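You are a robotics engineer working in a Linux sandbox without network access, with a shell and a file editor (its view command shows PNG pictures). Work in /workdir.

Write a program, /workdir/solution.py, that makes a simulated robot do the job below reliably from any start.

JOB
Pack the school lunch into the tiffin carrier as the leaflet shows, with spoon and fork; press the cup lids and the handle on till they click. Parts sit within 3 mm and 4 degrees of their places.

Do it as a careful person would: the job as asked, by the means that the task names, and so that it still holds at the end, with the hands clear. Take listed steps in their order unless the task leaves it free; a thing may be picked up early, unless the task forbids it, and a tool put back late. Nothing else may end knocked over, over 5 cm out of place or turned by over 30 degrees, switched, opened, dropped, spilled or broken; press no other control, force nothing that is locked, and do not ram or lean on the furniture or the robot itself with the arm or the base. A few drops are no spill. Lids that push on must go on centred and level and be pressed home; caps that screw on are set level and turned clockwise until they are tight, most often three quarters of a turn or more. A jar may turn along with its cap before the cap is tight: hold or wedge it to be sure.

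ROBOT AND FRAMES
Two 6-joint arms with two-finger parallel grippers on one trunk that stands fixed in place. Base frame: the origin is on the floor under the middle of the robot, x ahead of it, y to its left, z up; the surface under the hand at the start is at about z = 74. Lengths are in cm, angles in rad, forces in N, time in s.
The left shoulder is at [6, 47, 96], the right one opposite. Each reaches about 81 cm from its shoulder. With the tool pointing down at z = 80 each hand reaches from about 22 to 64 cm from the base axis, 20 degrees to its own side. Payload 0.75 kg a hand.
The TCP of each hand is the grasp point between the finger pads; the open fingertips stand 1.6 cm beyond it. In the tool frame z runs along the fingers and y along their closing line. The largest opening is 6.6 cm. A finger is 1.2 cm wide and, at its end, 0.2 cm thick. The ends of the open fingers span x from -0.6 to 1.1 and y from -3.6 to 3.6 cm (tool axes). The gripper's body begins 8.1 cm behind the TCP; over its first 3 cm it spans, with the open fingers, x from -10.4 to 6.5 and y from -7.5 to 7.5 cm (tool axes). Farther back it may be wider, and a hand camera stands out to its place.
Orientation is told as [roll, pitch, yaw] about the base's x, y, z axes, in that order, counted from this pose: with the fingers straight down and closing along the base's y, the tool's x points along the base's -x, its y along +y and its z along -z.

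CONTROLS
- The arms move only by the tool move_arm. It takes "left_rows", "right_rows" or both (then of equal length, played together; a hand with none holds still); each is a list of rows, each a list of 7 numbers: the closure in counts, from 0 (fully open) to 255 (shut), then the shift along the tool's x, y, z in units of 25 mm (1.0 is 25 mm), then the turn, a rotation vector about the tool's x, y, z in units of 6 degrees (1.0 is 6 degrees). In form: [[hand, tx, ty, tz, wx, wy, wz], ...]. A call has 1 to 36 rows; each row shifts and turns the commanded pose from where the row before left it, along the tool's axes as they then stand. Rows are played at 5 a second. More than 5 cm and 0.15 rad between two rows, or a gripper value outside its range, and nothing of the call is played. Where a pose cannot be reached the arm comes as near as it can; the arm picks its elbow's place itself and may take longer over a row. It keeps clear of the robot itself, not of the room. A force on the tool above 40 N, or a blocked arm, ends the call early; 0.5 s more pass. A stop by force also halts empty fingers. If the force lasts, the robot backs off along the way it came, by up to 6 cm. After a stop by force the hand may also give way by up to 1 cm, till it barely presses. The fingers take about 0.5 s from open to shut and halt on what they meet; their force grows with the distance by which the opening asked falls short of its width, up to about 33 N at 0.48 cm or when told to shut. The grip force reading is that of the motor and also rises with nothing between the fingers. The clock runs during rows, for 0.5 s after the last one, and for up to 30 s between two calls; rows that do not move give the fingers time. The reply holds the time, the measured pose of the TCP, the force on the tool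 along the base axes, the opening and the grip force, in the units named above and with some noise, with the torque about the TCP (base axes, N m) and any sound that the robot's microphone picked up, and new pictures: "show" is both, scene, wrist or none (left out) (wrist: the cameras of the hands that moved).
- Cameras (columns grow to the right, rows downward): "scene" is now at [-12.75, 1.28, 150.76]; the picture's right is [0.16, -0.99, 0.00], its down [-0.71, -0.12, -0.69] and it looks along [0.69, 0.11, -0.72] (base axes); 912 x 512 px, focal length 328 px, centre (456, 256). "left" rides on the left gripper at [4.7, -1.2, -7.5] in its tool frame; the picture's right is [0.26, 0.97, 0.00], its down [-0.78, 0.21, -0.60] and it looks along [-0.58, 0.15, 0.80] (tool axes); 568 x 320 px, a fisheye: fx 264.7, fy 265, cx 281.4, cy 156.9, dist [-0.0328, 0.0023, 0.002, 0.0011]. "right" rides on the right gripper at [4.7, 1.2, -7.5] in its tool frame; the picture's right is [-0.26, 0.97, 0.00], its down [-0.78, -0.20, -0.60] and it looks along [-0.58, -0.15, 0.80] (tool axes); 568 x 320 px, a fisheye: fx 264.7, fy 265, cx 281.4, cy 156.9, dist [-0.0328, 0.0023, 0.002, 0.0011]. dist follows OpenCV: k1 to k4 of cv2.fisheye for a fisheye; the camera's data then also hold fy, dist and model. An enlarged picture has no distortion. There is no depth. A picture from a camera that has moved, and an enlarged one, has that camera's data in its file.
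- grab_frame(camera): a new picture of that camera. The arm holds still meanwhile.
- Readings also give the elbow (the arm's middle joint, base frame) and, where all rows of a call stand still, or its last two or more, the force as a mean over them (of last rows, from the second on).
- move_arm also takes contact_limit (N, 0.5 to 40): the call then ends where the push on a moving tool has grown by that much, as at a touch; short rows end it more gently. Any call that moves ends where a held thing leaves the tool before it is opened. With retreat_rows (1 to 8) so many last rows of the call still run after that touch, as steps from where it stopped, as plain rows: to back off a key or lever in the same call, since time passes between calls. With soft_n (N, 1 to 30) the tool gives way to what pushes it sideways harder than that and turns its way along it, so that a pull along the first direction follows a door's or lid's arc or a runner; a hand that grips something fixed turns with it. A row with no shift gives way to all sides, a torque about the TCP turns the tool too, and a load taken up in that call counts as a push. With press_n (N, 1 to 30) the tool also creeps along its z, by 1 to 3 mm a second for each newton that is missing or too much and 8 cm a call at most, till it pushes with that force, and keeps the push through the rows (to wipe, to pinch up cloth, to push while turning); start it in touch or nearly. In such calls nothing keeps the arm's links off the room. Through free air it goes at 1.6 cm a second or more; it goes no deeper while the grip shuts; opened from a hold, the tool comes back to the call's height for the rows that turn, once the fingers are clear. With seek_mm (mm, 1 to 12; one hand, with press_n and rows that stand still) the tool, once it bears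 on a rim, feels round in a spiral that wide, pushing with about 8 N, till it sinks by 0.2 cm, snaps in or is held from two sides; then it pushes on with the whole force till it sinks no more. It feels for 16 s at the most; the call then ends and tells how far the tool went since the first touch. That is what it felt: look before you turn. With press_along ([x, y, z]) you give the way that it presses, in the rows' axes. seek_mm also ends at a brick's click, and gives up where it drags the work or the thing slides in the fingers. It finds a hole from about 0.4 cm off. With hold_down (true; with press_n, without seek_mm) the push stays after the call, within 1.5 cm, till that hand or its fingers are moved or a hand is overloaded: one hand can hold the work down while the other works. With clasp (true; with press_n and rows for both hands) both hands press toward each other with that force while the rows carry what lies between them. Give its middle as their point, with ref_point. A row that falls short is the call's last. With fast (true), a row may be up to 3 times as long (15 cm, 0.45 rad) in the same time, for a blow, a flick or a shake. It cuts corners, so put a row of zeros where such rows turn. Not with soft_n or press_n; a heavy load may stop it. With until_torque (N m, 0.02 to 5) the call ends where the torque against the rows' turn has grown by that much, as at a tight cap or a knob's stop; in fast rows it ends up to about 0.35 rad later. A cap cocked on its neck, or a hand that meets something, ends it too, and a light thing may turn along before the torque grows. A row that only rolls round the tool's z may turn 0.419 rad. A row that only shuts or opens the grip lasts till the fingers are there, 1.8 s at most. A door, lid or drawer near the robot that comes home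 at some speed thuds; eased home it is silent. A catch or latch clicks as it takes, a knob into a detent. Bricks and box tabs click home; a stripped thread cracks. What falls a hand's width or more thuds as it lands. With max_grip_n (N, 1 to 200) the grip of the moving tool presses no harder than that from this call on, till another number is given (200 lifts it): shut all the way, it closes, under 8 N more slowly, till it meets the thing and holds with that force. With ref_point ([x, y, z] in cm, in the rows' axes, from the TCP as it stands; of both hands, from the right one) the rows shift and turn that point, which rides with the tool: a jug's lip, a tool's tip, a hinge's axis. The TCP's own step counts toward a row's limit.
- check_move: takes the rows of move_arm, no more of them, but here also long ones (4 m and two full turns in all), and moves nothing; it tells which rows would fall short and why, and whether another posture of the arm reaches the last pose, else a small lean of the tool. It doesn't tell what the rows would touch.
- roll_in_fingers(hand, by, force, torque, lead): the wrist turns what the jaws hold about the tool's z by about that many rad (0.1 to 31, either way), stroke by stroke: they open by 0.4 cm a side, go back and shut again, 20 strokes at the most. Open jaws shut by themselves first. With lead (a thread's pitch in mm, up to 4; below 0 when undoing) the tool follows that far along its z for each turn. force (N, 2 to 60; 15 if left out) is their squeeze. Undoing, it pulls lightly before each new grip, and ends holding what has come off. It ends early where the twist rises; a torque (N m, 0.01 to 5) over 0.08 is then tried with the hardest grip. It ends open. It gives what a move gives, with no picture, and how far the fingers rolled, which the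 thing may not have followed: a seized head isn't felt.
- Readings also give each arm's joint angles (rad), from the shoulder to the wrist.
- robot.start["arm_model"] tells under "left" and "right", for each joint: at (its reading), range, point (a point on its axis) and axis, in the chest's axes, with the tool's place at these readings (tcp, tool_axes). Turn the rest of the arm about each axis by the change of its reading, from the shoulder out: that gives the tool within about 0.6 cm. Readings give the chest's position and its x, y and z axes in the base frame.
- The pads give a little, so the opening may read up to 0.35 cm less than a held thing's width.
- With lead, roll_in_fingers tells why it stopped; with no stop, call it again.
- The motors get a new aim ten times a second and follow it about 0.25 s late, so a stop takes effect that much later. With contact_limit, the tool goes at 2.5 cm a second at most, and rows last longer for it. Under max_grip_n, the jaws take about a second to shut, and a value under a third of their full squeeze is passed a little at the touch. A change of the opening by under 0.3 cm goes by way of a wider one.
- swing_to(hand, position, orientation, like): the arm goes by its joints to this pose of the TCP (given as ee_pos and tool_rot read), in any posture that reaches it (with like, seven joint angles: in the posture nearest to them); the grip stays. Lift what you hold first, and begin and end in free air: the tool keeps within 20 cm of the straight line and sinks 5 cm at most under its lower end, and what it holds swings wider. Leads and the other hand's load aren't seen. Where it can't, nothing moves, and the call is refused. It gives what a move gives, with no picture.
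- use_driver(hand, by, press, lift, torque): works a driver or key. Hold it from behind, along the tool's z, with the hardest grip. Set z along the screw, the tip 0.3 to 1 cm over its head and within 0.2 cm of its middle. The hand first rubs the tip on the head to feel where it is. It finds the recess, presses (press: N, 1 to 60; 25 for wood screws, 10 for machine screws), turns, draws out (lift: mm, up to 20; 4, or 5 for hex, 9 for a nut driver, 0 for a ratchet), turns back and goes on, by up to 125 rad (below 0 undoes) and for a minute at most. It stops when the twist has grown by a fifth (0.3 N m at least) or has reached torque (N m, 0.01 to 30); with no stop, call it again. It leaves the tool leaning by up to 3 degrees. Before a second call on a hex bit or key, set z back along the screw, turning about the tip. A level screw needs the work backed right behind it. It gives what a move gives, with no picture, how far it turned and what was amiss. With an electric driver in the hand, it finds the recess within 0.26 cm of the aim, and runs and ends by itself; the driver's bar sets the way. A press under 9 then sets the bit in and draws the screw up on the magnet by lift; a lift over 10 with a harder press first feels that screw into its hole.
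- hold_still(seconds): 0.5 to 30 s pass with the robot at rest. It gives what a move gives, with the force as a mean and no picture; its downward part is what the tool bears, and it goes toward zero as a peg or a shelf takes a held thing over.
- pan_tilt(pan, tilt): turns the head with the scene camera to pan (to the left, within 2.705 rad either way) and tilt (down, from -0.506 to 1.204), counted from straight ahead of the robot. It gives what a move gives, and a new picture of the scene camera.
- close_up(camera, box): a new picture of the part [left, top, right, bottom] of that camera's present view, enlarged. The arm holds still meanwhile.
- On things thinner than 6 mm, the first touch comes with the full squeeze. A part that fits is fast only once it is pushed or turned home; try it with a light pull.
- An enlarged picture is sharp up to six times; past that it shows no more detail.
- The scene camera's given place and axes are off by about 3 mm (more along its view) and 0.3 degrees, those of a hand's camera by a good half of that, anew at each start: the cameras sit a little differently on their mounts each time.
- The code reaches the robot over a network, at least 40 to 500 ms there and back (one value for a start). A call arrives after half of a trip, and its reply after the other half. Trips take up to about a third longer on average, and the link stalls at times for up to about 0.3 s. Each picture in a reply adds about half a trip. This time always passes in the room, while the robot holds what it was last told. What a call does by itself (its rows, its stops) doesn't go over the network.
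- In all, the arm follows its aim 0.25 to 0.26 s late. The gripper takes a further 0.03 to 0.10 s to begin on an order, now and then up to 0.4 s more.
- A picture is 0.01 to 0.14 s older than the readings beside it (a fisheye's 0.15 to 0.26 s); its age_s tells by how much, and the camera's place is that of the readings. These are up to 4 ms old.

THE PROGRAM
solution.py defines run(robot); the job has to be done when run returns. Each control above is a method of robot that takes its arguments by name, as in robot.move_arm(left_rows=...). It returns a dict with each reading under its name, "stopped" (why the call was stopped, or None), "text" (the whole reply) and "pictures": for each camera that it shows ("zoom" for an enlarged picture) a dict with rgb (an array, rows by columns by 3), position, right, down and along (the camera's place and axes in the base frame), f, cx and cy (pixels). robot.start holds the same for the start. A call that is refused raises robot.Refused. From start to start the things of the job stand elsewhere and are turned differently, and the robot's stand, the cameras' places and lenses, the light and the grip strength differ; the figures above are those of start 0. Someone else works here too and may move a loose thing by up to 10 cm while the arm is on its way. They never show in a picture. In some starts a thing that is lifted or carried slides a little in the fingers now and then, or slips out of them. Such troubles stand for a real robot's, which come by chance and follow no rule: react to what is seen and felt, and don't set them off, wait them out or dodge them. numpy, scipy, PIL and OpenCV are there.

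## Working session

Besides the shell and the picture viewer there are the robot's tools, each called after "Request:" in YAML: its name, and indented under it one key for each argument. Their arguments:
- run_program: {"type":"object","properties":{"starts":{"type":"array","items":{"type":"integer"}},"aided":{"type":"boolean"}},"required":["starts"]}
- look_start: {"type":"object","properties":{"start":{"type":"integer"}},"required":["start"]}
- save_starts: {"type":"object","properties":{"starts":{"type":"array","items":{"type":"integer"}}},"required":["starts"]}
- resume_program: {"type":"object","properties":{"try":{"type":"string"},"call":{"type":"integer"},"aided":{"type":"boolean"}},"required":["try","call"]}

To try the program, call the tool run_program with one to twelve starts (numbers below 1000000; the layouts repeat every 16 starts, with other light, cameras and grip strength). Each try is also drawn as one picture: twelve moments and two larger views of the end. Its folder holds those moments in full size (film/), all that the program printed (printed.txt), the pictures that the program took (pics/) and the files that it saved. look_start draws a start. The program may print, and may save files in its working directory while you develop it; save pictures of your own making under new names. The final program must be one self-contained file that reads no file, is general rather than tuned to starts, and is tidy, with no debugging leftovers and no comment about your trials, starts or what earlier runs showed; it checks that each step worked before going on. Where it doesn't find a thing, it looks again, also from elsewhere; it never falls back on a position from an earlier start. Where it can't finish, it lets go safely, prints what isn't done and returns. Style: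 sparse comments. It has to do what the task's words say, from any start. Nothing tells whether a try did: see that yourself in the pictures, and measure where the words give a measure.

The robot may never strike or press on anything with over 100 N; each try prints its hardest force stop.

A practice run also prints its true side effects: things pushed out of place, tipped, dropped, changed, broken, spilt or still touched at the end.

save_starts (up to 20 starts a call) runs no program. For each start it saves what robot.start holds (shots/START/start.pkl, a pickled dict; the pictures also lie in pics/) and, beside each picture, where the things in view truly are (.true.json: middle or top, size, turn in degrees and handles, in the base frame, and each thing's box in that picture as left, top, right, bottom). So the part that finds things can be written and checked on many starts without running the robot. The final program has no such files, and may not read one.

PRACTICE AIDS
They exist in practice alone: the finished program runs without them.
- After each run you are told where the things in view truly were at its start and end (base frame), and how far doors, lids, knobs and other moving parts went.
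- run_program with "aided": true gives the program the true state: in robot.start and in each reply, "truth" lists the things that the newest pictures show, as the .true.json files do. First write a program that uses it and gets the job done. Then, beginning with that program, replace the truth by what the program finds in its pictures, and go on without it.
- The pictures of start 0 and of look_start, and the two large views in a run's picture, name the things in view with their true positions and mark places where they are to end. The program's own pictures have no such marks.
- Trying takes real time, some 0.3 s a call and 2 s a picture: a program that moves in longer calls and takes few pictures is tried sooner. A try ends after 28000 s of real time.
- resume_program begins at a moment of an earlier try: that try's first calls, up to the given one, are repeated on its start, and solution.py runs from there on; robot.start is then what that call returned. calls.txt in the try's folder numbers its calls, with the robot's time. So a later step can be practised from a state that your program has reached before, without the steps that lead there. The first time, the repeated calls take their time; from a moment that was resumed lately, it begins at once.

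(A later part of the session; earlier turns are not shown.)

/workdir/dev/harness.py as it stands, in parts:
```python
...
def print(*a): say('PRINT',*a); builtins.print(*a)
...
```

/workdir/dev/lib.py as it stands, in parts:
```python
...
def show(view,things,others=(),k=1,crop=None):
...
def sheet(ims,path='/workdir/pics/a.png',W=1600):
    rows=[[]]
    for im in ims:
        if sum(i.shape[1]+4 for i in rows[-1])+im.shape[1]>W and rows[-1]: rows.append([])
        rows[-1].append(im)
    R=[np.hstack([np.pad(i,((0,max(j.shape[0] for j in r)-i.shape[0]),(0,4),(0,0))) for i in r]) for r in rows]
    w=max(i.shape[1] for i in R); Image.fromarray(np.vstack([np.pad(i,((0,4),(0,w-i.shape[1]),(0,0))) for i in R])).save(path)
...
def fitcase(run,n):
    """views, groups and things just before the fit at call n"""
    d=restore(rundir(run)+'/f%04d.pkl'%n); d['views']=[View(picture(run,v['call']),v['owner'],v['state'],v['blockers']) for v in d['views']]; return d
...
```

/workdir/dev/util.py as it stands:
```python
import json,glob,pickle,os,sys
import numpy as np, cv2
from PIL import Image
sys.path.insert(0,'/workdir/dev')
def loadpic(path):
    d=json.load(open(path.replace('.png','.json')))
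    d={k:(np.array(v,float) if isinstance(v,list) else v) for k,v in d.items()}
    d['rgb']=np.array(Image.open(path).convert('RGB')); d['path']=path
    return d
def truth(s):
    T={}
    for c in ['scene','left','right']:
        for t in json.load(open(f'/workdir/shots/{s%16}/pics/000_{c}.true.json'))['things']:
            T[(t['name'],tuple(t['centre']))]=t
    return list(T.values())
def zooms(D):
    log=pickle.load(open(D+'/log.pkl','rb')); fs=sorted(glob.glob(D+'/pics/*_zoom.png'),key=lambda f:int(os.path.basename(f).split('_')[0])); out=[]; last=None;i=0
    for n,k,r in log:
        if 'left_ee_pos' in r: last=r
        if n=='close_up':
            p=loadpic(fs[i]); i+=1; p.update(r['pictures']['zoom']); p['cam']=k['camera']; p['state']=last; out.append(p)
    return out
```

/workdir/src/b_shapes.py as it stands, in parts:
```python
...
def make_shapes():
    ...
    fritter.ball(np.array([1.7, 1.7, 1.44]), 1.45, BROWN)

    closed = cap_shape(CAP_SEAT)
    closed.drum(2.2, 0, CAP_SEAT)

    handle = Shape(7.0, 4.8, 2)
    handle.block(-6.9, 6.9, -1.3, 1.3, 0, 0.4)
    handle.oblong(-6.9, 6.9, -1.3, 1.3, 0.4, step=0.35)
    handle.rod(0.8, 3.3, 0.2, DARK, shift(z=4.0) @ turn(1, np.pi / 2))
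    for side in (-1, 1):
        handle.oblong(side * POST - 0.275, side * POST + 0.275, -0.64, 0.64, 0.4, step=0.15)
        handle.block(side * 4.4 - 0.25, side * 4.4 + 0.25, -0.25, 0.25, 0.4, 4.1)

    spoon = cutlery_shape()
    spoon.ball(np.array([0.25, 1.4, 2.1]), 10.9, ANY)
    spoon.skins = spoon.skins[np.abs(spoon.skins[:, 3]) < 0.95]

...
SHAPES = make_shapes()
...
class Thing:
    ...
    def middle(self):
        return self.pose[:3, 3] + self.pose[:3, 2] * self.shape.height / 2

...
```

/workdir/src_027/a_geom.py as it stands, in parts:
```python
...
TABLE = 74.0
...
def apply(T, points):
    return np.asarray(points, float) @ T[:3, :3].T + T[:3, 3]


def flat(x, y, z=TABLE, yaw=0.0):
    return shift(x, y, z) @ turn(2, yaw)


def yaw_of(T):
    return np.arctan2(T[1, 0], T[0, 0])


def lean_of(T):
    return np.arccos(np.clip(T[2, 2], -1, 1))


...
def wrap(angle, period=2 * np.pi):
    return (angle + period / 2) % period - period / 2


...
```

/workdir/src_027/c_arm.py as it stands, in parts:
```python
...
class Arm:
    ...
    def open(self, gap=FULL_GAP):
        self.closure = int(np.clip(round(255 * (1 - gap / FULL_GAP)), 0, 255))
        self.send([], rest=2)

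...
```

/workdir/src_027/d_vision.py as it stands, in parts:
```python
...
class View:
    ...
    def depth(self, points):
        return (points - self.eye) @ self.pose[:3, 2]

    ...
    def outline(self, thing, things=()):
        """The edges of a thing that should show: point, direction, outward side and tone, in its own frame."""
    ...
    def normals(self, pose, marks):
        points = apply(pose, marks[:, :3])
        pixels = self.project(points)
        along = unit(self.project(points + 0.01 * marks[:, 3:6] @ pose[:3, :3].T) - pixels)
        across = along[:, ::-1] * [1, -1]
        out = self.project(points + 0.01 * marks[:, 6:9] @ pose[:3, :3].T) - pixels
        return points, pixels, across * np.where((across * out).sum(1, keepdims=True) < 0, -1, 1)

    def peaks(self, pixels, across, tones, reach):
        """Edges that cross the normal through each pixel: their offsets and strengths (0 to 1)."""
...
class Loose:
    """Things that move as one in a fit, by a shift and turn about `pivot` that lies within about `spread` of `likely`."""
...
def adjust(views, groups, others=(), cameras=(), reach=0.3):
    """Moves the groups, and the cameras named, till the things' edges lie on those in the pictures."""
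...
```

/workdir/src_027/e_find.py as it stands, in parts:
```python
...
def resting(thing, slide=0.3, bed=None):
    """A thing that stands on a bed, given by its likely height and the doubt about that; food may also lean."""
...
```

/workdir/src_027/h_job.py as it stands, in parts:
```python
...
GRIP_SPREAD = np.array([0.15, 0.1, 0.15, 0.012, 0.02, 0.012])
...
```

View /workdir/pics/a.png

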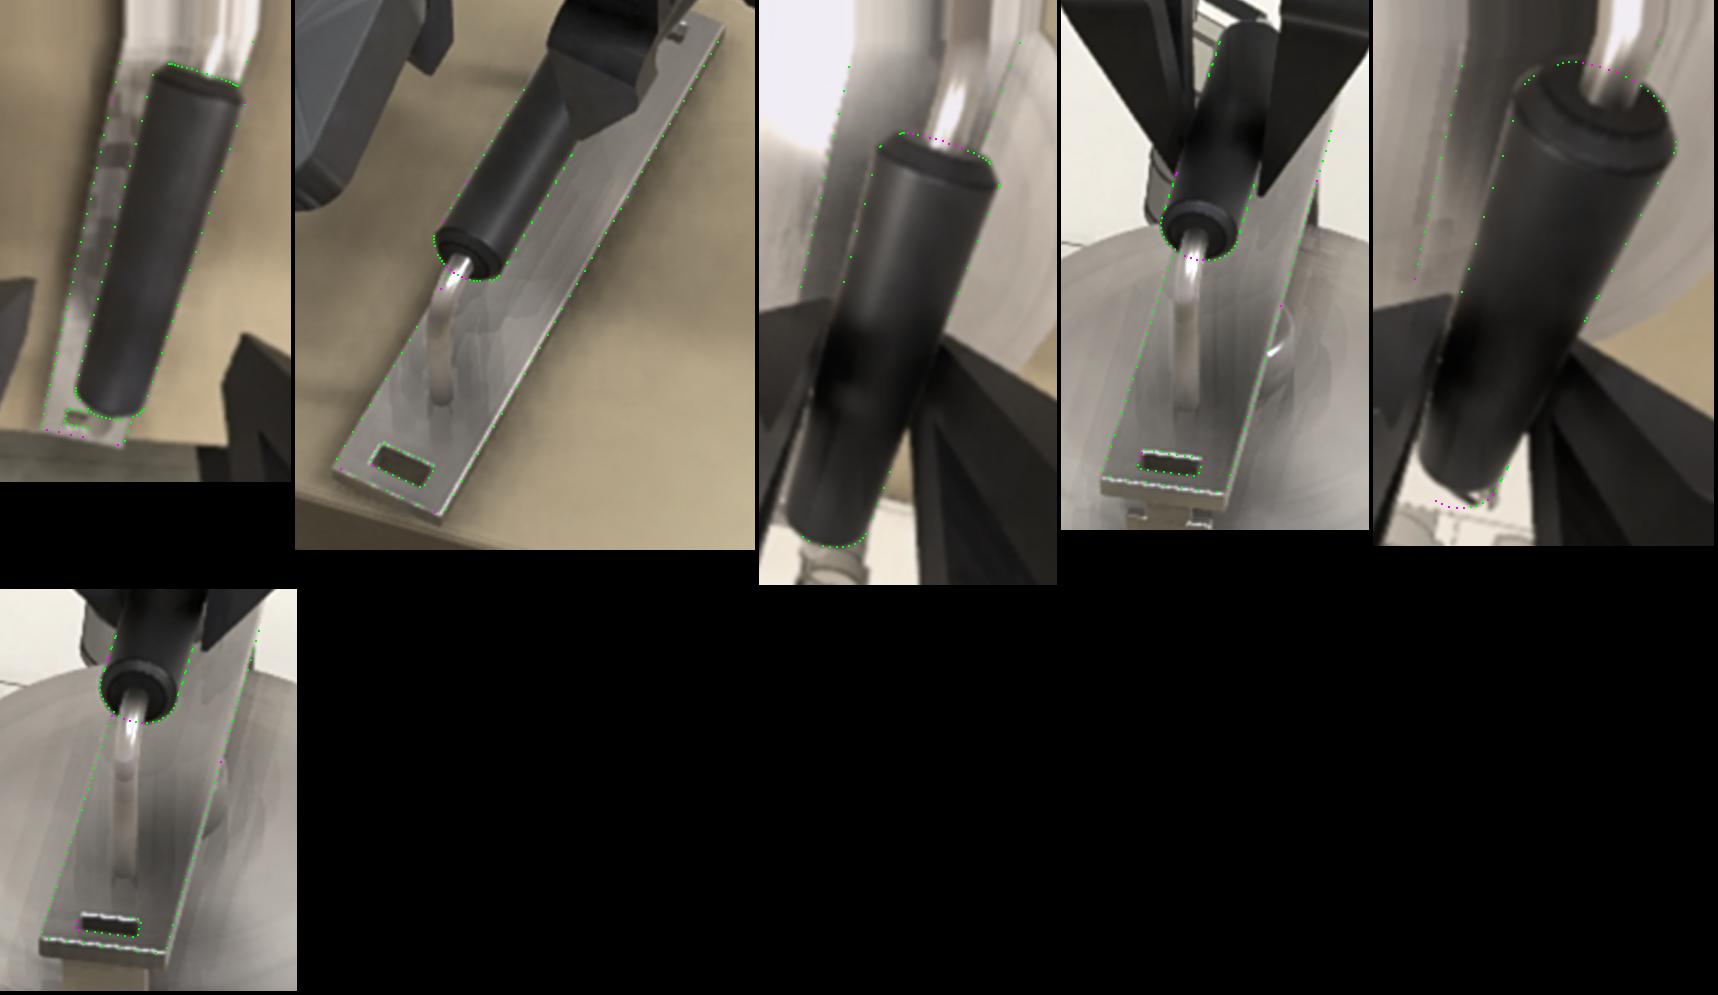

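```bash
cd /workdir/dev; export OMP_NUM_THREADS=1 OPENBLAS_NUM_THREADS=1; cat > t87.py <<'E'
from lib import *
import re
cases=[]
for lg in sorted(glob.glob('/workdir/runs/02[2-7]*/log.txt')):
    run=lg.split('/')[-2]; L=open(lg).read().splitlines()
    for i,l in enumerate(L):
        if 'TAKE left handle' in l:
            f=[m for m in L[i+1:i+4] if ' fit ' in m]
            if len(f)>1 and '73.9' in l or '74.0' in l: cases.append((run,int(f[1].split()[0])))
            break
print(len(cases))
rows=[]
for run,n in cases:
    try: d=fitcase(run,n)
    except Exception as e: print(run,n,e); continue
    h=[t for t in d['things'] if t.kind=='handle'][0]; V=d['views']
    full=h.shape; h.shape=copy.copy(full); h.shape.skins=full.skins[np.abs(full.skins[:,3])<.01]
    for _ in range(2): g=resting(h); adjust(V,[g],d['things'],[V[0].owner],.2)
    h.shape=full
    for vi,v in enumerate(V):
        m=v.outline(h,d['things']); P,u,nn=v.normals(h.pose,m); o,s=v.peaks(u,nn,m[:,9:],5)
        k=s.argmax(1); off=o[np.arange(len(o)),k]*v.depth(P)/v.f; st=s.max(1)
        for mm,oo,ss in zip(m,off,st):
            if mm[2]>2.5 and ss>.55 and abs(oo)<.2: rows.append((vi,*mm[:3],*mm[6:9],oo))
R=np.array(rows)
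for vi in (0,1):
    r=R[R[:,0]==vi]; nx=np.abs(r[:,4])
    for a,b in ((0,.01),(.01,.35),(.35,.7),(.7,.9),(.9,1.01)):
        for nm,sel in (('up',r[:,6]>.2),('side',np.abs(r[:,6])<=.2),('down',r[:,6]<-.2)):
            q=r[(nx>=a)&(nx<b)&sel]
            if len(q)>8: print(vi,a,b,nm,len(q),'%.3f'%np.median(q[:,-1]),'%.3f'%q[:,-1].std())
E
python3 t87.py
```

```text
Traceback (most recent call last):
  File "/workdir/dev/t87.py", line 9, in <module>
    if len(f)>1 and '73.9' in l or '74.0' in l: cases.append((run,int(f[1].split()[0])))
                                                                      ~^^^
IndexError: list index out of range
```

```bash
cd /workdir/dev; export OMP_NUM_THREADS=1 OPENBLAS_NUM_THREADS=1; sed -i "s/if len(f)>1 and '73.9' in l or '74.0' in l:/if len(f)>1 and ('73.9' in l or '74.0' in l):/" t87.py; python3 t87.py
```

```text
13
0 0 0.01 up 153 -0.021 0.010
0 0 0.01 side 367 -0.016 0.014
0 0 0.01 down 32 -0.025 0.039
0 0.01 0.35 up 57 -0.051 0.029
0 0.01 0.35 side 54 -0.052 0.041
0 0.35 0.7 up 136 -0.072 0.065
0 0.35 0.7 side 74 -0.058 0.042
0 0.35 0.7 down 19 -0.049 0.066
0 0.7 0.9 up 88 -0.115 0.034
0 0.7 0.9 side 52 -0.009 0.047
0 0.7 0.9 down 30 -0.037 0.057
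0 0.9 1.01 up 18 -0.138 0.069
0 0.9 1.01 side 252 -0.031 0.058
1 0 0.01 up 100 -0.056 0.039
1 0 0.01 down 209 -0.011 0.043
1 0.01 0.35 up 19 -0.113 0.025
1 0.01 0.35 down 21 -0.066 0.049
1 0.35 0.7 up 48 -0.109 0.010
1 0.35 0.7 side 11 -0.078 0.007
1 0.35 0.7 down 97 -0.069 0.011
1 0.7 0.9 up 36 -0.132 0.017
1 0.7 0.9 side 41 -0.105 0.014
1 0.7 0.9 down 62 -0.091 0.025
1 0.9 1.01 up 40 -0.123 0.010
1 0.9 1.01 side 241 -0.105 0.026
1 0.9 1.01 down 55 -0.087 0.014
```

```bash
cd /workdir/dev; export OMP_NUM_THREADS=1 OPENBLAS_NUM_THREADS=1; sed -i "s/handle.rod(0.8, 3.3, 0.2, DARK, shift(z=4.0)/handle.rod(0.79, 3.2, 0.19, DARK, shift(z=3.98)/" ../src/b_shapes.py; python3 t87.py
```

```text
13
0 0 0.01 up 147 -0.012 0.010
0 0 0.01 side 363 -0.008 0.013
0 0 0.01 down 32 -0.017 0.033
0 0.01 0.35 up 57 -0.022 0.017
0 0.01 0.35 side 58 -0.020 0.014
0 0.35 0.7 up 138 -0.015 0.037
0 0.35 0.7 side 53 -0.021 0.018
0 0.35 0.7 down 17 0.003 0.030
0 0.7 0.9 up 97 -0.021 0.026
0 0.7 0.9 side 57 0.056 0.040
0 0.7 0.9 down 47 0.035 0.048
0 0.9 1.01 up 19 -0.037 0.048
0 0.9 1.01 side 239 0.063 0.058
0 0.9 1.01 down 12 0.038 0.053
1 0 0.01 up 100 -0.037 0.029
1 0 0.01 down 205 -0.011 0.047
1 0.01 0.35 up 28 -0.051 0.013
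1 0.01 0.35 down 42 -0.027 0.014
1 0.35 0.7 up 46 -0.045 0.010
1 0.35 0.7 side 12 -0.013 0.007
1 0.35 0.7 down 96 -0.023 0.013
1 0.7 0.9 up 36 -0.038 0.013
1 0.7 0.9 side 42 -0.022 0.012
1 0.7 0.9 down 65 -0.011 0.018
1 0.9 1.01 up 39 -0.025 0.012
1 0.9 1.01 side 271 -0.011 0.042
1 0.9 1.01 down 59 0.000 0.029
```

```bash
cd /workdir/dev; export OMP_NUM_THREADS=1 OPENBLAS_NUM_THREADS=1; sed -i "s/shift(z=3.98) @ turn(1, np.pi/shift(z=3.96) @ turn(1, np.pi/" ../src/b_shapes.py; cat > t88.py <<'E'
from lib import *
import re
cases=[]
for lg in sorted(glob.glob('/workdir/runs/02[0-7]*/log.txt')):
    run=lg.split('/')[-2]; L=open(lg).read().splitlines(); on=0; c=[]
    for l in L:
        if 'PUT handle' in l: on=1
        if 'lower True' in l or 'PRINT' in l: on=0
        if on and ' fit ' in l and 'frame' in l and 'handle' in l: c.append((run,int(l.split()[0])))
    cases+=c[1:3]+c[7:30:4]
new=SHAPES['handle']; old=copy.copy(new); old.skins=new.skins[np.abs(new.skins[:,3])<.01]
out={k:[] for k in('logged','old','new','lid')}
for run,n in cases:
    line=[]
    for mode in out:
        try: d=fitcase(run,n)
        except Exception as e: break
        T={t['name']:t for t in d['truth']}; H=T.get('carrier handle'); F=T.get('tiffin carrier frame')
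        if not H or not F: break
        h,fr=([t for t in d['things'] if t.kind==k][0] for k in('handle','frame')); lid=[t for t in d['things'] if t.kind=='lid' and t.packed]
        h.shape=old if mode in('old','logged') else new; V=d['views']; riders=[t for t in d['groups'][1].homes if t is not fr]
        for _ in range(1 if mode=='logged' else 3):
            G=[Loose([h],GRIP_SPREAD,d['tool']),Loose([fr],[.12,.12,0,0,0,.018],riders=riders)]+[Loose([t],[.12,.12,0,0,0,0]) for t in lid if mode=='lid']
            o=V[0].owner; V[0].state=V[0].pose; o.errors=np.zeros(6)
            adjust(V,G,d['things'],[o],.4)
        y=yaw_of(fr.pose)+wrap(np.radians(F['yaw'])-yaw_of(fr.pose),np.pi); Q=inv(flat(*F['centre'][:2],TABLE,y))
        e=apply(inv(fr.pose),h.middle())-apply(Q,H['centre']); 
        if H['tilt']<4: out[mode].append(e)
        line.append('%s %s t%.0f %.2f'%(mode,e,np.degrees(lean_of(h.pose)),G[0].support))
    if line: print(run,n,'yaw %.0f tilt %d'%(F['yaw'],H['tilt']),*line,flush=True)
for k,v in out.items(): print(k,np.mean(v,0),np.std(v,0))
E
time python3 t88.py
```

```text
020_start0 195 yaw -90 tilt 1 logged [0.01 0.07 0.11] t0 0.93 old [0.01 0.07 0.1 ] t0 0.93 new [0.01 0.1  0.09] t1 0.91 lid [-0.    0.14  0.06] t1 0.91
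020_start0 200 yaw -90 tilt 0 logged [-0.02  0.07  0.07] t0 0.90 old [-0.01  0.06  0.08] t0 0.90 new [-0.01  0.08  0.06] t0 0.90 lid [-0.03  0.16 -0.01] t0 0.89
020_start5 170 yaw 175 tilt 1 logged [0.18 0.11 0.04] t0 0.88 old [0.2  0.12 0.03] t0 0.90 new [0.12 0.07 0.1 ] t0 0.82 lid [ 0.31  0.16 -0.06] t0 0.84
020_start5 173 yaw 175 tilt 0 logged [0.17 0.14 0.03] t0 0.88 old [0.16 0.14 0.03] t0 0.88 new [0.11 0.1  0.1 ] t0 0.86 lid [ 0.36  0.2  -0.12] t0 0.85
020_start8 200 yaw 5 tilt 0 logged [ 0.37  0.06 -0.5 ] t0 0.88 old [ 0.31  0.06 -0.52] t1 0.92 new [ 0.47 -0.05 -0.08] t0 0.93 lid [ 0.47 -0.02 -0.18] t1 0.88
020_start8 209 yaw 6 tilt 1 logged [ 0.5   0.11 -0.26] t0 0.90 old [ 0.61  0.12 -0.29] t0 0.92 new [0.42 0.04 0.04] t2 0.88 lid [ 0.55  0.08 -0.12] t1 0.87
021_start0 593 yaw -90 tilt 1 logged [-0.06  0.07  0.13] t1 0.94 old [-0.06  0.08  0.13] t1 0.94 new [-0.06  0.09  0.12] t1 0.93 lid [-0.08  0.15  0.07] t1 0.93
021_start0 597 yaw -90 tilt 0 logged [-0.04  0.01  0.12] t0 0.91 old [-0.03 -0.01  0.14] t0 0.91 new [-0.03  0.03  0.11] t1 0.89 lid [-0.04  0.06  0.08] t1 0.89
022_start11 715 yaw -91 tilt 0 logged [ 0.09 -0.02  0.16] t0 0.90 old [ 0.08 -0.01  0.15] t0 0.91 new [ 0.09 -0.02  0.17] t0 0.92 lid [ 0.1  -0.08  0.22] t0 0.92
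022_start11 718 yaw -91 tilt 1 logged [-0.01 -0.07  0.22] t0 0.92 old [-0.01 -0.07  0.22] t0 0.93 new [-0.01 -0.08  0.23] t0 0.92 lid [-0.   -0.09  0.24] t0 0.92
022_start2 667 yaw -90 tilt 1 logged [ 0.01 -0.12  0.24] t0 0.91 old [ 0.01 -0.12  0.24] t1 0.91 new [ 0.01 -0.12  0.25] t1 0.90 lid [ 0.   -0.09  0.23] t1 0.90
022_start2 670 yaw -90 tilt 1 logged [ 0.01 -0.12  0.26] t1 0.87 old [ 0.01 -0.13  0.28] t1 0.88 new [ 0.02 -0.13  0.27] t1 0.85 lid [-0.01 -0.02  0.19] t1 0.87
022_start3 639 yaw -90 tilt 1 logged [-0.01  0.04  0.06] t1 0.89 old [-0.02  0.06  0.05] t1 0.88 new [-0.03  0.07  0.03] t1 0.89 lid [-0.04  0.11  0.  ] t1 0.90
022_start3 642 yaw -90 tilt 0 logged [ 0.02 -0.07  0.08] t0 0.86 old [ 0.   -0.03  0.07] t0 0.86 new [ 0.   -0.03  0.05] t0 0.87 lid [-0.   -0.01  0.02] t0 0.88
022_start4 521 yaw -90 tilt 1 logged [-0.04  0.07  0.06] t1 0.91 old [-0.05  0.09  0.05] t1 0.91 new [-0.06  0.14 -0.  ] t1 0.88 lid [-0.06  0.15 -0.02] t1 0.87
022_start4 524 yaw -90 tilt 0 logged [-0.06  0.08  0.09] t0 0.86 old [-0.06  0.08  0.09] t0 0.88 new [-0.05  0.13  0.05] t0 0.88 lid [-0.06  0.15  0.03] t1 0.85
022_start7 512 yaw -89 tilt 0 logged [-0.01  0.    0.08] t0 0.94 old [-0.01 -0.01  0.09] t0 0.94 new [-0.01  0.03  0.06] t1 0.92 lid [ 0.01 -0.05  0.13] t1 0.93
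022_start7 517 yaw -89 tilt 0 logged [-0.05 -0.02  0.09] t0 0.88 old [-0.05 -0.03  0.1 ] t0 0.88 new [-0.04  0.01  0.08] t0 0.89 lid [-0.03 -0.04  0.11] t0 0.89
023_start12 495 yaw -86 tilt 0 logged [0.03 0.02 0.21] t0 0.83 old [0.03 0.04 0.19] t0 0.87 new [0.03 0.03 0.2 ] t0 0.87 lid [0.03 0.04 0.19] t0 0.87
023_start12 500 yaw -86 tilt 0 logged [-0.03  0.02  0.2 ] t0 0.76 old [-0.04  0.03  0.19] t1 0.77 new [-0.03  0.03  0.19] t0 0.80 lid [-0.03  0.03  0.2 ] t1 0.81
023_start6 576 yaw -88 tilt 0 logged [ 0.02 -0.1   0.21] t0 0.88 old [ 0.02 -0.1   0.21] t0 0.88 new [ 0.02 -0.09  0.21] t0 0.87 lid [ 0.02 -0.08  0.2 ] t0 0.85
023_start6 580 yaw -88 tilt 0 logged [ 0.03 -0.11  0.27] t0 0.89 old [ 0.03 -0.11  0.28] t0 0.89 new [ 0.03 -0.1   0.27] t0 0.86 lid [ 0.03 -0.09  0.25] t0 0.85
023_start8 583 yaw 3 tilt 0 logged [ 0.29  0.09 -0.16] t1 0.89 old [ 0.39  0.08 -0.15] t1 0.91 new [0.25 0.01 0.08] t2 0.90 lid [ 0.38  0.07 -0.1 ] t1 0.89
023_start8 587 yaw 3 tilt 1 logged [ 0.22  0.13 -0.21] t0 0.93 old [ 0.48  0.15 -0.22] t1 0.97 new [0.38 0.08 0.11] t2 0.91 lid [ 0.44  0.12 -0.03] t1 0.89
023_start9 653 yaw -88 tilt 2 logged [-0.01 -0.13  0.22] t2 0.88 old [-0.01 -0.13  0.23] t2 0.88 new [ 0.01 -0.16  0.25] t2 0.91 lid [-0.04  0.03  0.1 ] t2 0.92
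023_start9 660 yaw -88 tilt 0 logged [-0.03 -0.02  0.2 ] t0 0.88 old [-0.03 -0.04  0.21] t0 0.90 new [-0.01 -0.07  0.25] t0 0.91 lid [ 0.01 -0.14  0.3 ] t0 0.90
025_start15 642 yaw -90 tilt 0 logged [0.   0.01 0.09] t0 0.92 old [0.   0.02 0.08] t0 0.91 new [0.01 0.02 0.09] t0 0.93 lid [-0.    0.07  0.04] t0 0.93
025_start15 646 yaw -90 tilt 0 logged [0.03 0.02 0.12] t0 0.87 old [0.02 0.02 0.12] t0 0.87 new [0.04 0.01 0.14] t0 0.90 lid [0.02 0.08 0.07] t0 0.90
025_start2 657 yaw -90 tilt 0 logged [ 0.03 -0.13  0.32] t0 0.88 old [ 0.03 -0.13  0.33] t0 0.89 new [ 0.03 -0.13  0.33] t0 0.91 lid [-0.   -0.03  0.25] t0 0.88
025_start2 661 yaw -90 tilt 1 logged [ 0.01 -0.23  0.37] t1 0.86 old [ 0.02 -0.25  0.4 ] t1 0.85 new [ 0.04 -0.26  0.41] t1 0.86 lid [-0.02 -0.06  0.25] t1 0.87
025_start5 565 yaw 175 tilt 0 logged [0.15 0.07 0.1 ] t0 0.88 old [0.17 0.08 0.08] t0 0.88 new [0.06 0.02 0.19] t0 0.85 lid [ 0.29  0.13 -0.02] t0 0.83
025_start5 571 yaw 175 tilt 2 logged [ 0.17  0.14 -0.03] t2 0.87 old [ 0.19  0.15 -0.04] t2 0.90 new [0.08 0.08 0.07] t2 0.87 lid [ 0.37  0.2  -0.18] t2 0.86
027_start34 607 yaw -87 tilt 1 logged [ 0.08 -0.15  0.29] t1 0.90 old [ 0.07 -0.15  0.29] t1 0.90 new [ 0.04 -0.11  0.26] t1 0.91 lid [ 0.04 -0.1   0.25] t1 0.90
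027_start34 615 yaw -87 tilt 1 logged [-0.01 -0.07  0.19] t0 0.84 old [-0.01 -0.07  0.18] t0 0.86 new [-0.02 -0.06  0.18] t0 0.87 lid [-0.03 -0.05  0.17] t0 0.88
027_start35 552 yaw -90 tilt 0 logged [-0.04  0.    0.16] t0 0.87 old [-0.03 -0.02  0.17] t0 0.86 new [-0.03 -0.04  0.19] t0 0.87 lid [-0.06  0.09  0.07] t0 0.87
027_start35 558 yaw -90 tilt 2 logged [-0.03  0.05  0.13] t1 0.80 old [-0.02  0.03  0.15] t1 0.81 new [-0.02  0.    0.16] t1 0.85 lid [-0.06  0.15  0.03] t2 0.83
027_start38 506 yaw -88 tilt 0 logged [ 0.04 -0.05  0.24] t0 0.88 old [ 0.03 -0.04  0.23] t0 0.89 new [ 0.03 -0.06  0.24] t0 0.87 lid [-0.    0.12  0.09] t0 0.88
027_start38 509 yaw -88 tilt 0 logged [-0.03  0.03  0.18] t0 0.90 old [0.02 0.06 0.13] t0 0.91 new [-0.11  0.11  0.08] t0 0.86 lid [-0.13  0.16  0.03] t0 0.89
027_start40 648 yaw 6 tilt 0 logged [ 0.39  0.07 -0.21] t0 0.95 old [ 0.46  0.08 -0.22] t1 0.95 new [ 0.36  0.03 -0.  ] t2 0.93 lid [ 0.36  0.07 -0.16] t0 0.90
027_start40 653 yaw 6 tilt 0 logged [ 0.45  0.04 -0.22] t1 0.95 old [ 0.45  0.02 -0.23] t1 0.94 new [ 0.4  -0.02 -0.  ] t3 0.90 lid [ 0.37  0.01 -0.14] t1 0.91
027_start40 676 yaw 6 tilt 1 logged [ 0.55  0.03 -0.27] t1 0.94 old [ 0.59  0.03 -0.28] t0 0.94 new [ 0.32 -0.03 -0.06] t0 0.92 lid [ 0.36  0.01 -0.15] t1 0.91
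027_start40 696 yaw 6 tilt 1 logged [ 0.63  0.05 -0.27] t0 0.94 old [ 0.63  0.05 -0.27] t0 0.94 new [ 0.39 -0.01 -0.05] t0 0.90 lid [ 0.37  0.02 -0.14] t1 0.92
027_start40 714 yaw 6 tilt 1 logged [ 0.6   0.05 -0.24] t0 0.96 old [ 0.61  0.05 -0.23] t0 0.96 new [ 0.43 -0.01  0.  ] t1 0.89 lid [ 0.36  0.01 -0.07] t1 0.92
027_start40 805 yaw 6 tilt 6 logged [ 1.17  0.13 -0.32] t1 0.83 old [ 1.1   0.14 -0.31] t2 0.86 new [ 0.55  0.05 -0.1 ] t5 0.87 lid [ 0.4   0.07 -0.1 ] t6 0.90
027_start40 877 yaw 6 tilt 2 logged [ 1.09  0.18 -0.44] t0 0.94 old [ 1.09  0.16 -0.42] t0 0.93 new [ 0.77  0.11 -0.21] t1 0.95 lid [ 0.72  0.13 -0.26] t2 0.93
027_start40 940 yaw 6 tilt 2 logged [ 0.86  0.14 -0.31] t0 0.93 old [ 0.91  0.13 -0.32] t0 0.96 new [ 0.67  0.06 -0.05] t1 0.95 lid [ 0.5   0.08 -0.08] t2 0.92
027_start45 513 yaw 1 tilt 1 logged [0.16 0.07 0.02] t0 0.86 old [0.17 0.07 0.03] t0 0.88 new [0.09 0.03 0.14] t1 0.84 lid [ 0.18  0.08 -0.03] t1 0.84
027_start45 522 yaw 1 tilt 2 logged [0.17 0.01 0.  ] t1 0.87 old [0.16 0.   0.02] t1 0.89 new [ 0.11 -0.03  0.11] t2 0.89 lid [ 0.26  0.04 -0.11] t1 0.87
logged [0.15 0.01 0.05] [0.25 0.09 0.2 ]
old [0.16 0.01 0.05] [0.27 0.09 0.21]
new [ 0.11 -0.    0.12] [0.2  0.08 0.12]
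lid [0.13 0.05 0.04] [0.21 0.09 0.14]
real	2m36.901s
user	2m34.819s
sys	0m3.219s
```

```bash
cd /workdir/runs; for d in $(grep -l "PLACED handle" */log.txt); do echo "== $d"; awk '/PUT handle/{on=1} on&&/error handle|lower |PRINT|REPLY/{print substr($0,1,120)} on&&/TRUTH/{match($0,/handle [^|]*/); print "     TRUE", substr($0,RSTART,RLENGTH); on=0}' $d; done 2>&1 | head -120; python3 - <<'E'
import json,glob
for f in sorted(glob.glob('/workdir/shots/8/pics/*scene*.true.json')):
    for t in json.load(open(f)) if isinstance(json.load(open(f)),list) else json.load(open(f)).get('things'):
        if any(k in t['name'] for k in('lid','handle','frame')): print(t)
E
```

```text
== 020_start0/log.txt
 200  365.4   error handle [-0.02 -0.    0.44] aside 0.03 h 0.44 lean 0.4 yaw -0.0
 201  367.6 REPLY move_arm None heard: snap
 201  367.6   lower True (0, 0)
 207  372.9   error handle [-0.03  0.08  0.13] aside 0.06 h 0.13 lean 0.6 yaw 0.4
     TRUE handle [0. 0.] z[18.3 23.1] yaw -180 tilt 0 
== 020_start5/log.txt
 173  307.1   error handle [0.12 0.05 0.6 ] aside 0.11 h 0.60 lean 0.3 yaw -0.1
 174  310.1 REPLY move_arm None heard: snap
 174  310.1   lower True (0, 0)
 180  316.2   error handle [ 0.31  0.16 -0.  ] aside 0.32 h -0.00 lean 0.9 yaw -0.3
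     TRUE handle [0. 0.] z[18.3 23.1] yaw -0 tilt 0 
== 020_start8/log.txt
 209  378.9   error handle [0.28 0.06 0.5 ] aside 0.29 h 0.50 lean 0.4 yaw 0.5
 210  381.6   lower True (0, 0)
 213  385.1 REPLY move_arm None heard: snap
 218  389.4   error handle [ 0.48  0.08 -0.2 ] aside 0.48 h -0.20 lean 0.7 yaw -0.1
     TRUE handle [0. 0.] z[18.3 23.1] yaw -180 tilt 0 
== 021_start0/log.txt
 597 1065.2   error handle [-0.06  0.04  0.29] aside 0.06 h 0.29 lean 0.3 yaw -0.3
 598 1067.5 REPLY move_arm None heard: snap
 598 1067.5   lower True (0, 0)
 604 1073.0   error handle [-0.01  0.02  0.19] aside 0.00 h 0.19 lean 0.6 yaw -0.0
     TRUE handle [0. 0.] z[18.3 23.1] yaw 179 tilt 0 
== 022_start11/log.txt
 718 1622.0   error handle [-0.01  0.03  0.51] aside 0.04 h 0.51 lean 0.1 yaw -0.0
 719 1624.9 REPLY move_arm None heard: snap
 719 1624.9   lower True (0, 0)
 725 1631.1   error handle [-0.05  0.08  0.17] aside 0.08 h 0.17 lean 0.4 yaw 0.1
     TRUE handle [ 0. -0.] z[18.3 23.1] yaw 0 tilt 0 
== 022_start2/log.txt
 670 1191.3   error handle [ 0.01 -0.14  0.56] aside 0.12 h 0.56 lean 0.5 yaw -0.4
 671 1194.0 REPLY move_arm None heard: snap
 671 1194.0   lower True (0, 0)
 677 1199.9   error handle [ 0.02 -0.09  0.29] aside 0.11 h 0.29 lean 0.3 yaw -0.6
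     TRUE handle [0. 0.] z[18.3 23.1] yaw -180 tilt 0 
== 022_start3/log.txt
 642 1231.7   error handle [-0.08 -0.05  0.65] aside 0.10 h 0.65 lean 0.1 yaw -0.5
 643 1234.4   lower True (0, 0)
 644 1235.9 REPLY move_arm None heard: snap
 649 1240.2   error handle [0.   0.07 0.15] aside 0.03 h 0.15 lean 0.9 yaw 0.2
     TRUE handle [0. 0.] z[18.3 23.1] yaw 0 tilt 0 
== 022_start4/log.txt
 524  992.8   error handle [ 0.03 -0.    0.76] aside 0.03 h 0.76 lean 0.1 yaw 0.0
 525  995.4   lower True (0, 0)
 528  999.0 REPLY move_arm None heard: snap
 533 1003.4   error handle [-0.06  0.09  0.1 ] aside 0.09 h 0.10 lean 0.4 yaw 0.0
     TRUE handle [0. 0.] z[18.3 23.1] yaw -180 tilt 0 
== 022_start7/log.txt
 139  283.2   lower True (0, 0)
     TRUE 
 517  984.9   error handle [-0.06  0.    0.47] aside 0.05 h 0.47 lean 0.2 yaw -0.2
 518  987.4 REPLY move_arm None heard: snap
 518  987.4   lower True (0, 0)
 524  993.6   error handle [-0.05  0.09  0.13] aside 0.10 h 0.13 lean 0.2 yaw -0.1
     TRUE handle [0. 0.] z[18.3 23.1] yaw 0 tilt 0 
== 023_start12/log.txt
 500 1090.7   error handle [-0.02  0.06  0.47] aside 0.05 h 0.47 lean 0.3 yaw -0.2
 501 1094.0 REPLY move_arm None heard: snap
 501 1094.0   lower True (0, 0)
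 507 1100.7   error handle [-0.01  0.    0.23] aside 0.02 h 0.23 lean 0.5 yaw -0.2
     TRUE handle [ 0. -0.] z[18.3 23.1] yaw 179 tilt 0 
== 023_start6/log.txt
 580 1026.9   error handle [ 0.02 -0.1   0.45] aside 0.09 h 0.45 lean 0.1 yaw -0.1
 581 1029.2 REPLY move_arm None heard: snap
 581 1029.2   lower True (0, 0)
 587 1034.9   error handle [-0.04  0.14  0.1 ] aside 0.14 h 0.10 lean 0.4 yaw 0.6
     TRUE handle [0. 0.] z[18.3 23.1] yaw 0 tilt 0 
== 023_start8/log.txt
 587 1083.0   error handle [0.15 0.04 0.56] aside 0.15 h 0.56 lean 0.1 yaw 0.4
 588 1085.6   lower True (0, 0)
 592 1090.2 REPLY move_arm None heard: snap
 597 1094.3   error handle [ 0.45  0.1  -0.14] aside 0.45 h -0.14 lean 0.2 yaw -0.0
     TRUE handle [0. 0.] z[18.3 23.1] yaw -179 tilt 0 
== 023_start9/log.txt
 665 1270.9   error handle [-0.04  0.05  0.64] aside 0.06 h 0.64 lean 0.1 yaw 0.1
 666 1273.7 REPLY move_arm None heard: snap
 666 1273.7   lower True (0, 0)
 672 1279.7   error handle [-0.04  0.11  0.12] aside 0.10 h 0.12 lean 0.5 yaw 0.2
     TRUE handle [0. 0.] z[18.3 23.1] yaw 0 tilt 0 
== 025_start15/log.txt
 646 1173.7   error handle [0.02 0.05 0.79] aside 0.05 h 0.79 lean 0.1 yaw -0.3
 647 1176.1   lower True (0, 0)
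 649 1178.4 REPLY move_arm None heard: snap
 654 1182.5   error handle [-0.05  0.13  0.08] aside 0.12 h 0.08 lean 0.6 yaw -0.0
     TRUE handle [0. 0.] z[18.3 23.1] yaw 0 tilt 0 
== 025_start2/log.txt
 661 1193.2   error handle [ 0.1  -0.13  0.76] aside 0.16 h 0.76 lean 0.4 yaw -0.4
 662 1196.0 REPLY move_arm None heard: snap
 662 1196.0   lower True (0, 0)
 668 1201.8   error handle [ 0.03 -0.15  0.37] aside 0.16 h 0.37 lean 0.3 yaw -0.5
     TRUE handle [0. 0.] z[18.3 23.1] yaw -180 tilt 0 
== 025_start5/log.txt
 571 1065.9   error handle [0.16 0.13 0.34] aside 0.17 h 0.34 lean 1.6 yaw 0.2
 572 1068.5   lower True (0, 0)
 574 1071.2 REPLY move_arm None heard: snap
 579 1075.8   error handle [0.27 0.1  0.03] aside 0.26 h 0.03 lean 0.9 yaw -0.8
     TRUE handle [0. 0.] z[18.3 23.1] yaw -1 tilt 0 
== 027_start34/log.txt
 615 1267.0   error handle [0.09 0.04 0.66] aside 0.11 h 0.66 lean 0.1 yaw 0.3
 616 1269.9 REPLY move_arm None heard: snap
 616 1269.9   lower True (0, 0)
 622 1276.0   error handle [ 0.01 -0.04  0.26] aside 0.05 h 0.26 lean 0.3 yaw -0.3
     TRUE handle [-0.  0.] z[18.3 23.1] yaw -180 tilt 0 
== 027_start35/log.txt
 558 1279.6   error handle [0.01 0.06 0.7 ] aside 0.09 h 0.70 lean 1.3 yaw -0.2
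 559 1283.6   lower True (0, 0)
 561 1286.9 REPLY move_arm None heard: snap
 566 1292.3   error handle [-0.09  0.22  0.01] aside 0.24 h 0.01 lean 0.2 yaw 0.5
     TRUE handle [0. 0.] z[18.3 23.1] yaw -180 tilt 0 
== 027_start38/log.txt
 509 1080.8   error handle [0.07 0.02 0.58] aside 0.07 h 0.58 lean 0.1 yaw 0.1
 510 1084.2 REPLY move_arm None heard: snap
 510 1084.2   lower True (0, 0)
 516 1090.2   error handle [-0.01 -0.    0.19] aside 0.02 h 0.19 lean 0.5 yaw 0.2
     TRUE handle [0. 0.] z[18.3 23.1] yaw 0 tilt 0 
== 027_start45/log.txt
 522 1186.9   error handle [ 0.14 -0.06  0.87] aside 0.14 h 0.87 lean 0.9 yaw -0.1
 523 1190.8   lower True (0, 0)
 525 1193.9 REPLY move_arm None heard: snap
{'name': 'tiffin carrier frame', 'centre': [50.7, 22.1, 83.8], 'size': [16.3, 11.7, 19.7], 'yaw': 6.0, 'tilt': 0, 'foot_top_z': [74.0, 93.7], 'box': [493, 141, 543, 243]}
{'name': 'tiffin carrier lid', 'centre': [52.7, -9.2, 75.4], 'size': [11.7, 11.7, 2.8], 'yaw': 89.0, 'tilt': 0, 'foot_top_z': [74.0, 76.8], 'box': [625, 245, 681, 289]}
{'name': 'carrier handle', 'centre': [33.5, 19.2, 76.4], 'size': [13.8, 2.6, 4.8], 'yaw': -9.0, 'tilt': 0, 'foot_top_z': [74.0, 78.8], 'box': [475, 257, 520, 306]}
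```

```bash
cd /workdir/dev; export OMP_NUM_THREADS=1 OPENBLAS_NUM_THREADS=1; cat > t89.py <<'E'
from lib import *
ims=[]
for run,n in (('027_start40',648),('027_start45',513),('027_start34',607)):
    d=fitcase(run,n); h=[t for t in d['things'] if t.kind in('handle','frame','lid','divided tin')]
    adjust(d['views'],d['groups'],d['things'],[d['views'][0].owner],.3)
    v=d['views'][1]; im=show(v,h,d['things'],k=3.5,crop=20); ims.append(im[im.shape[0]//3:] if run!='027_start34' else im[:,:im.shape[1]//2])
sheet(ims,W=2200)
E
python3 t89.py
```

```text
(no output)
```

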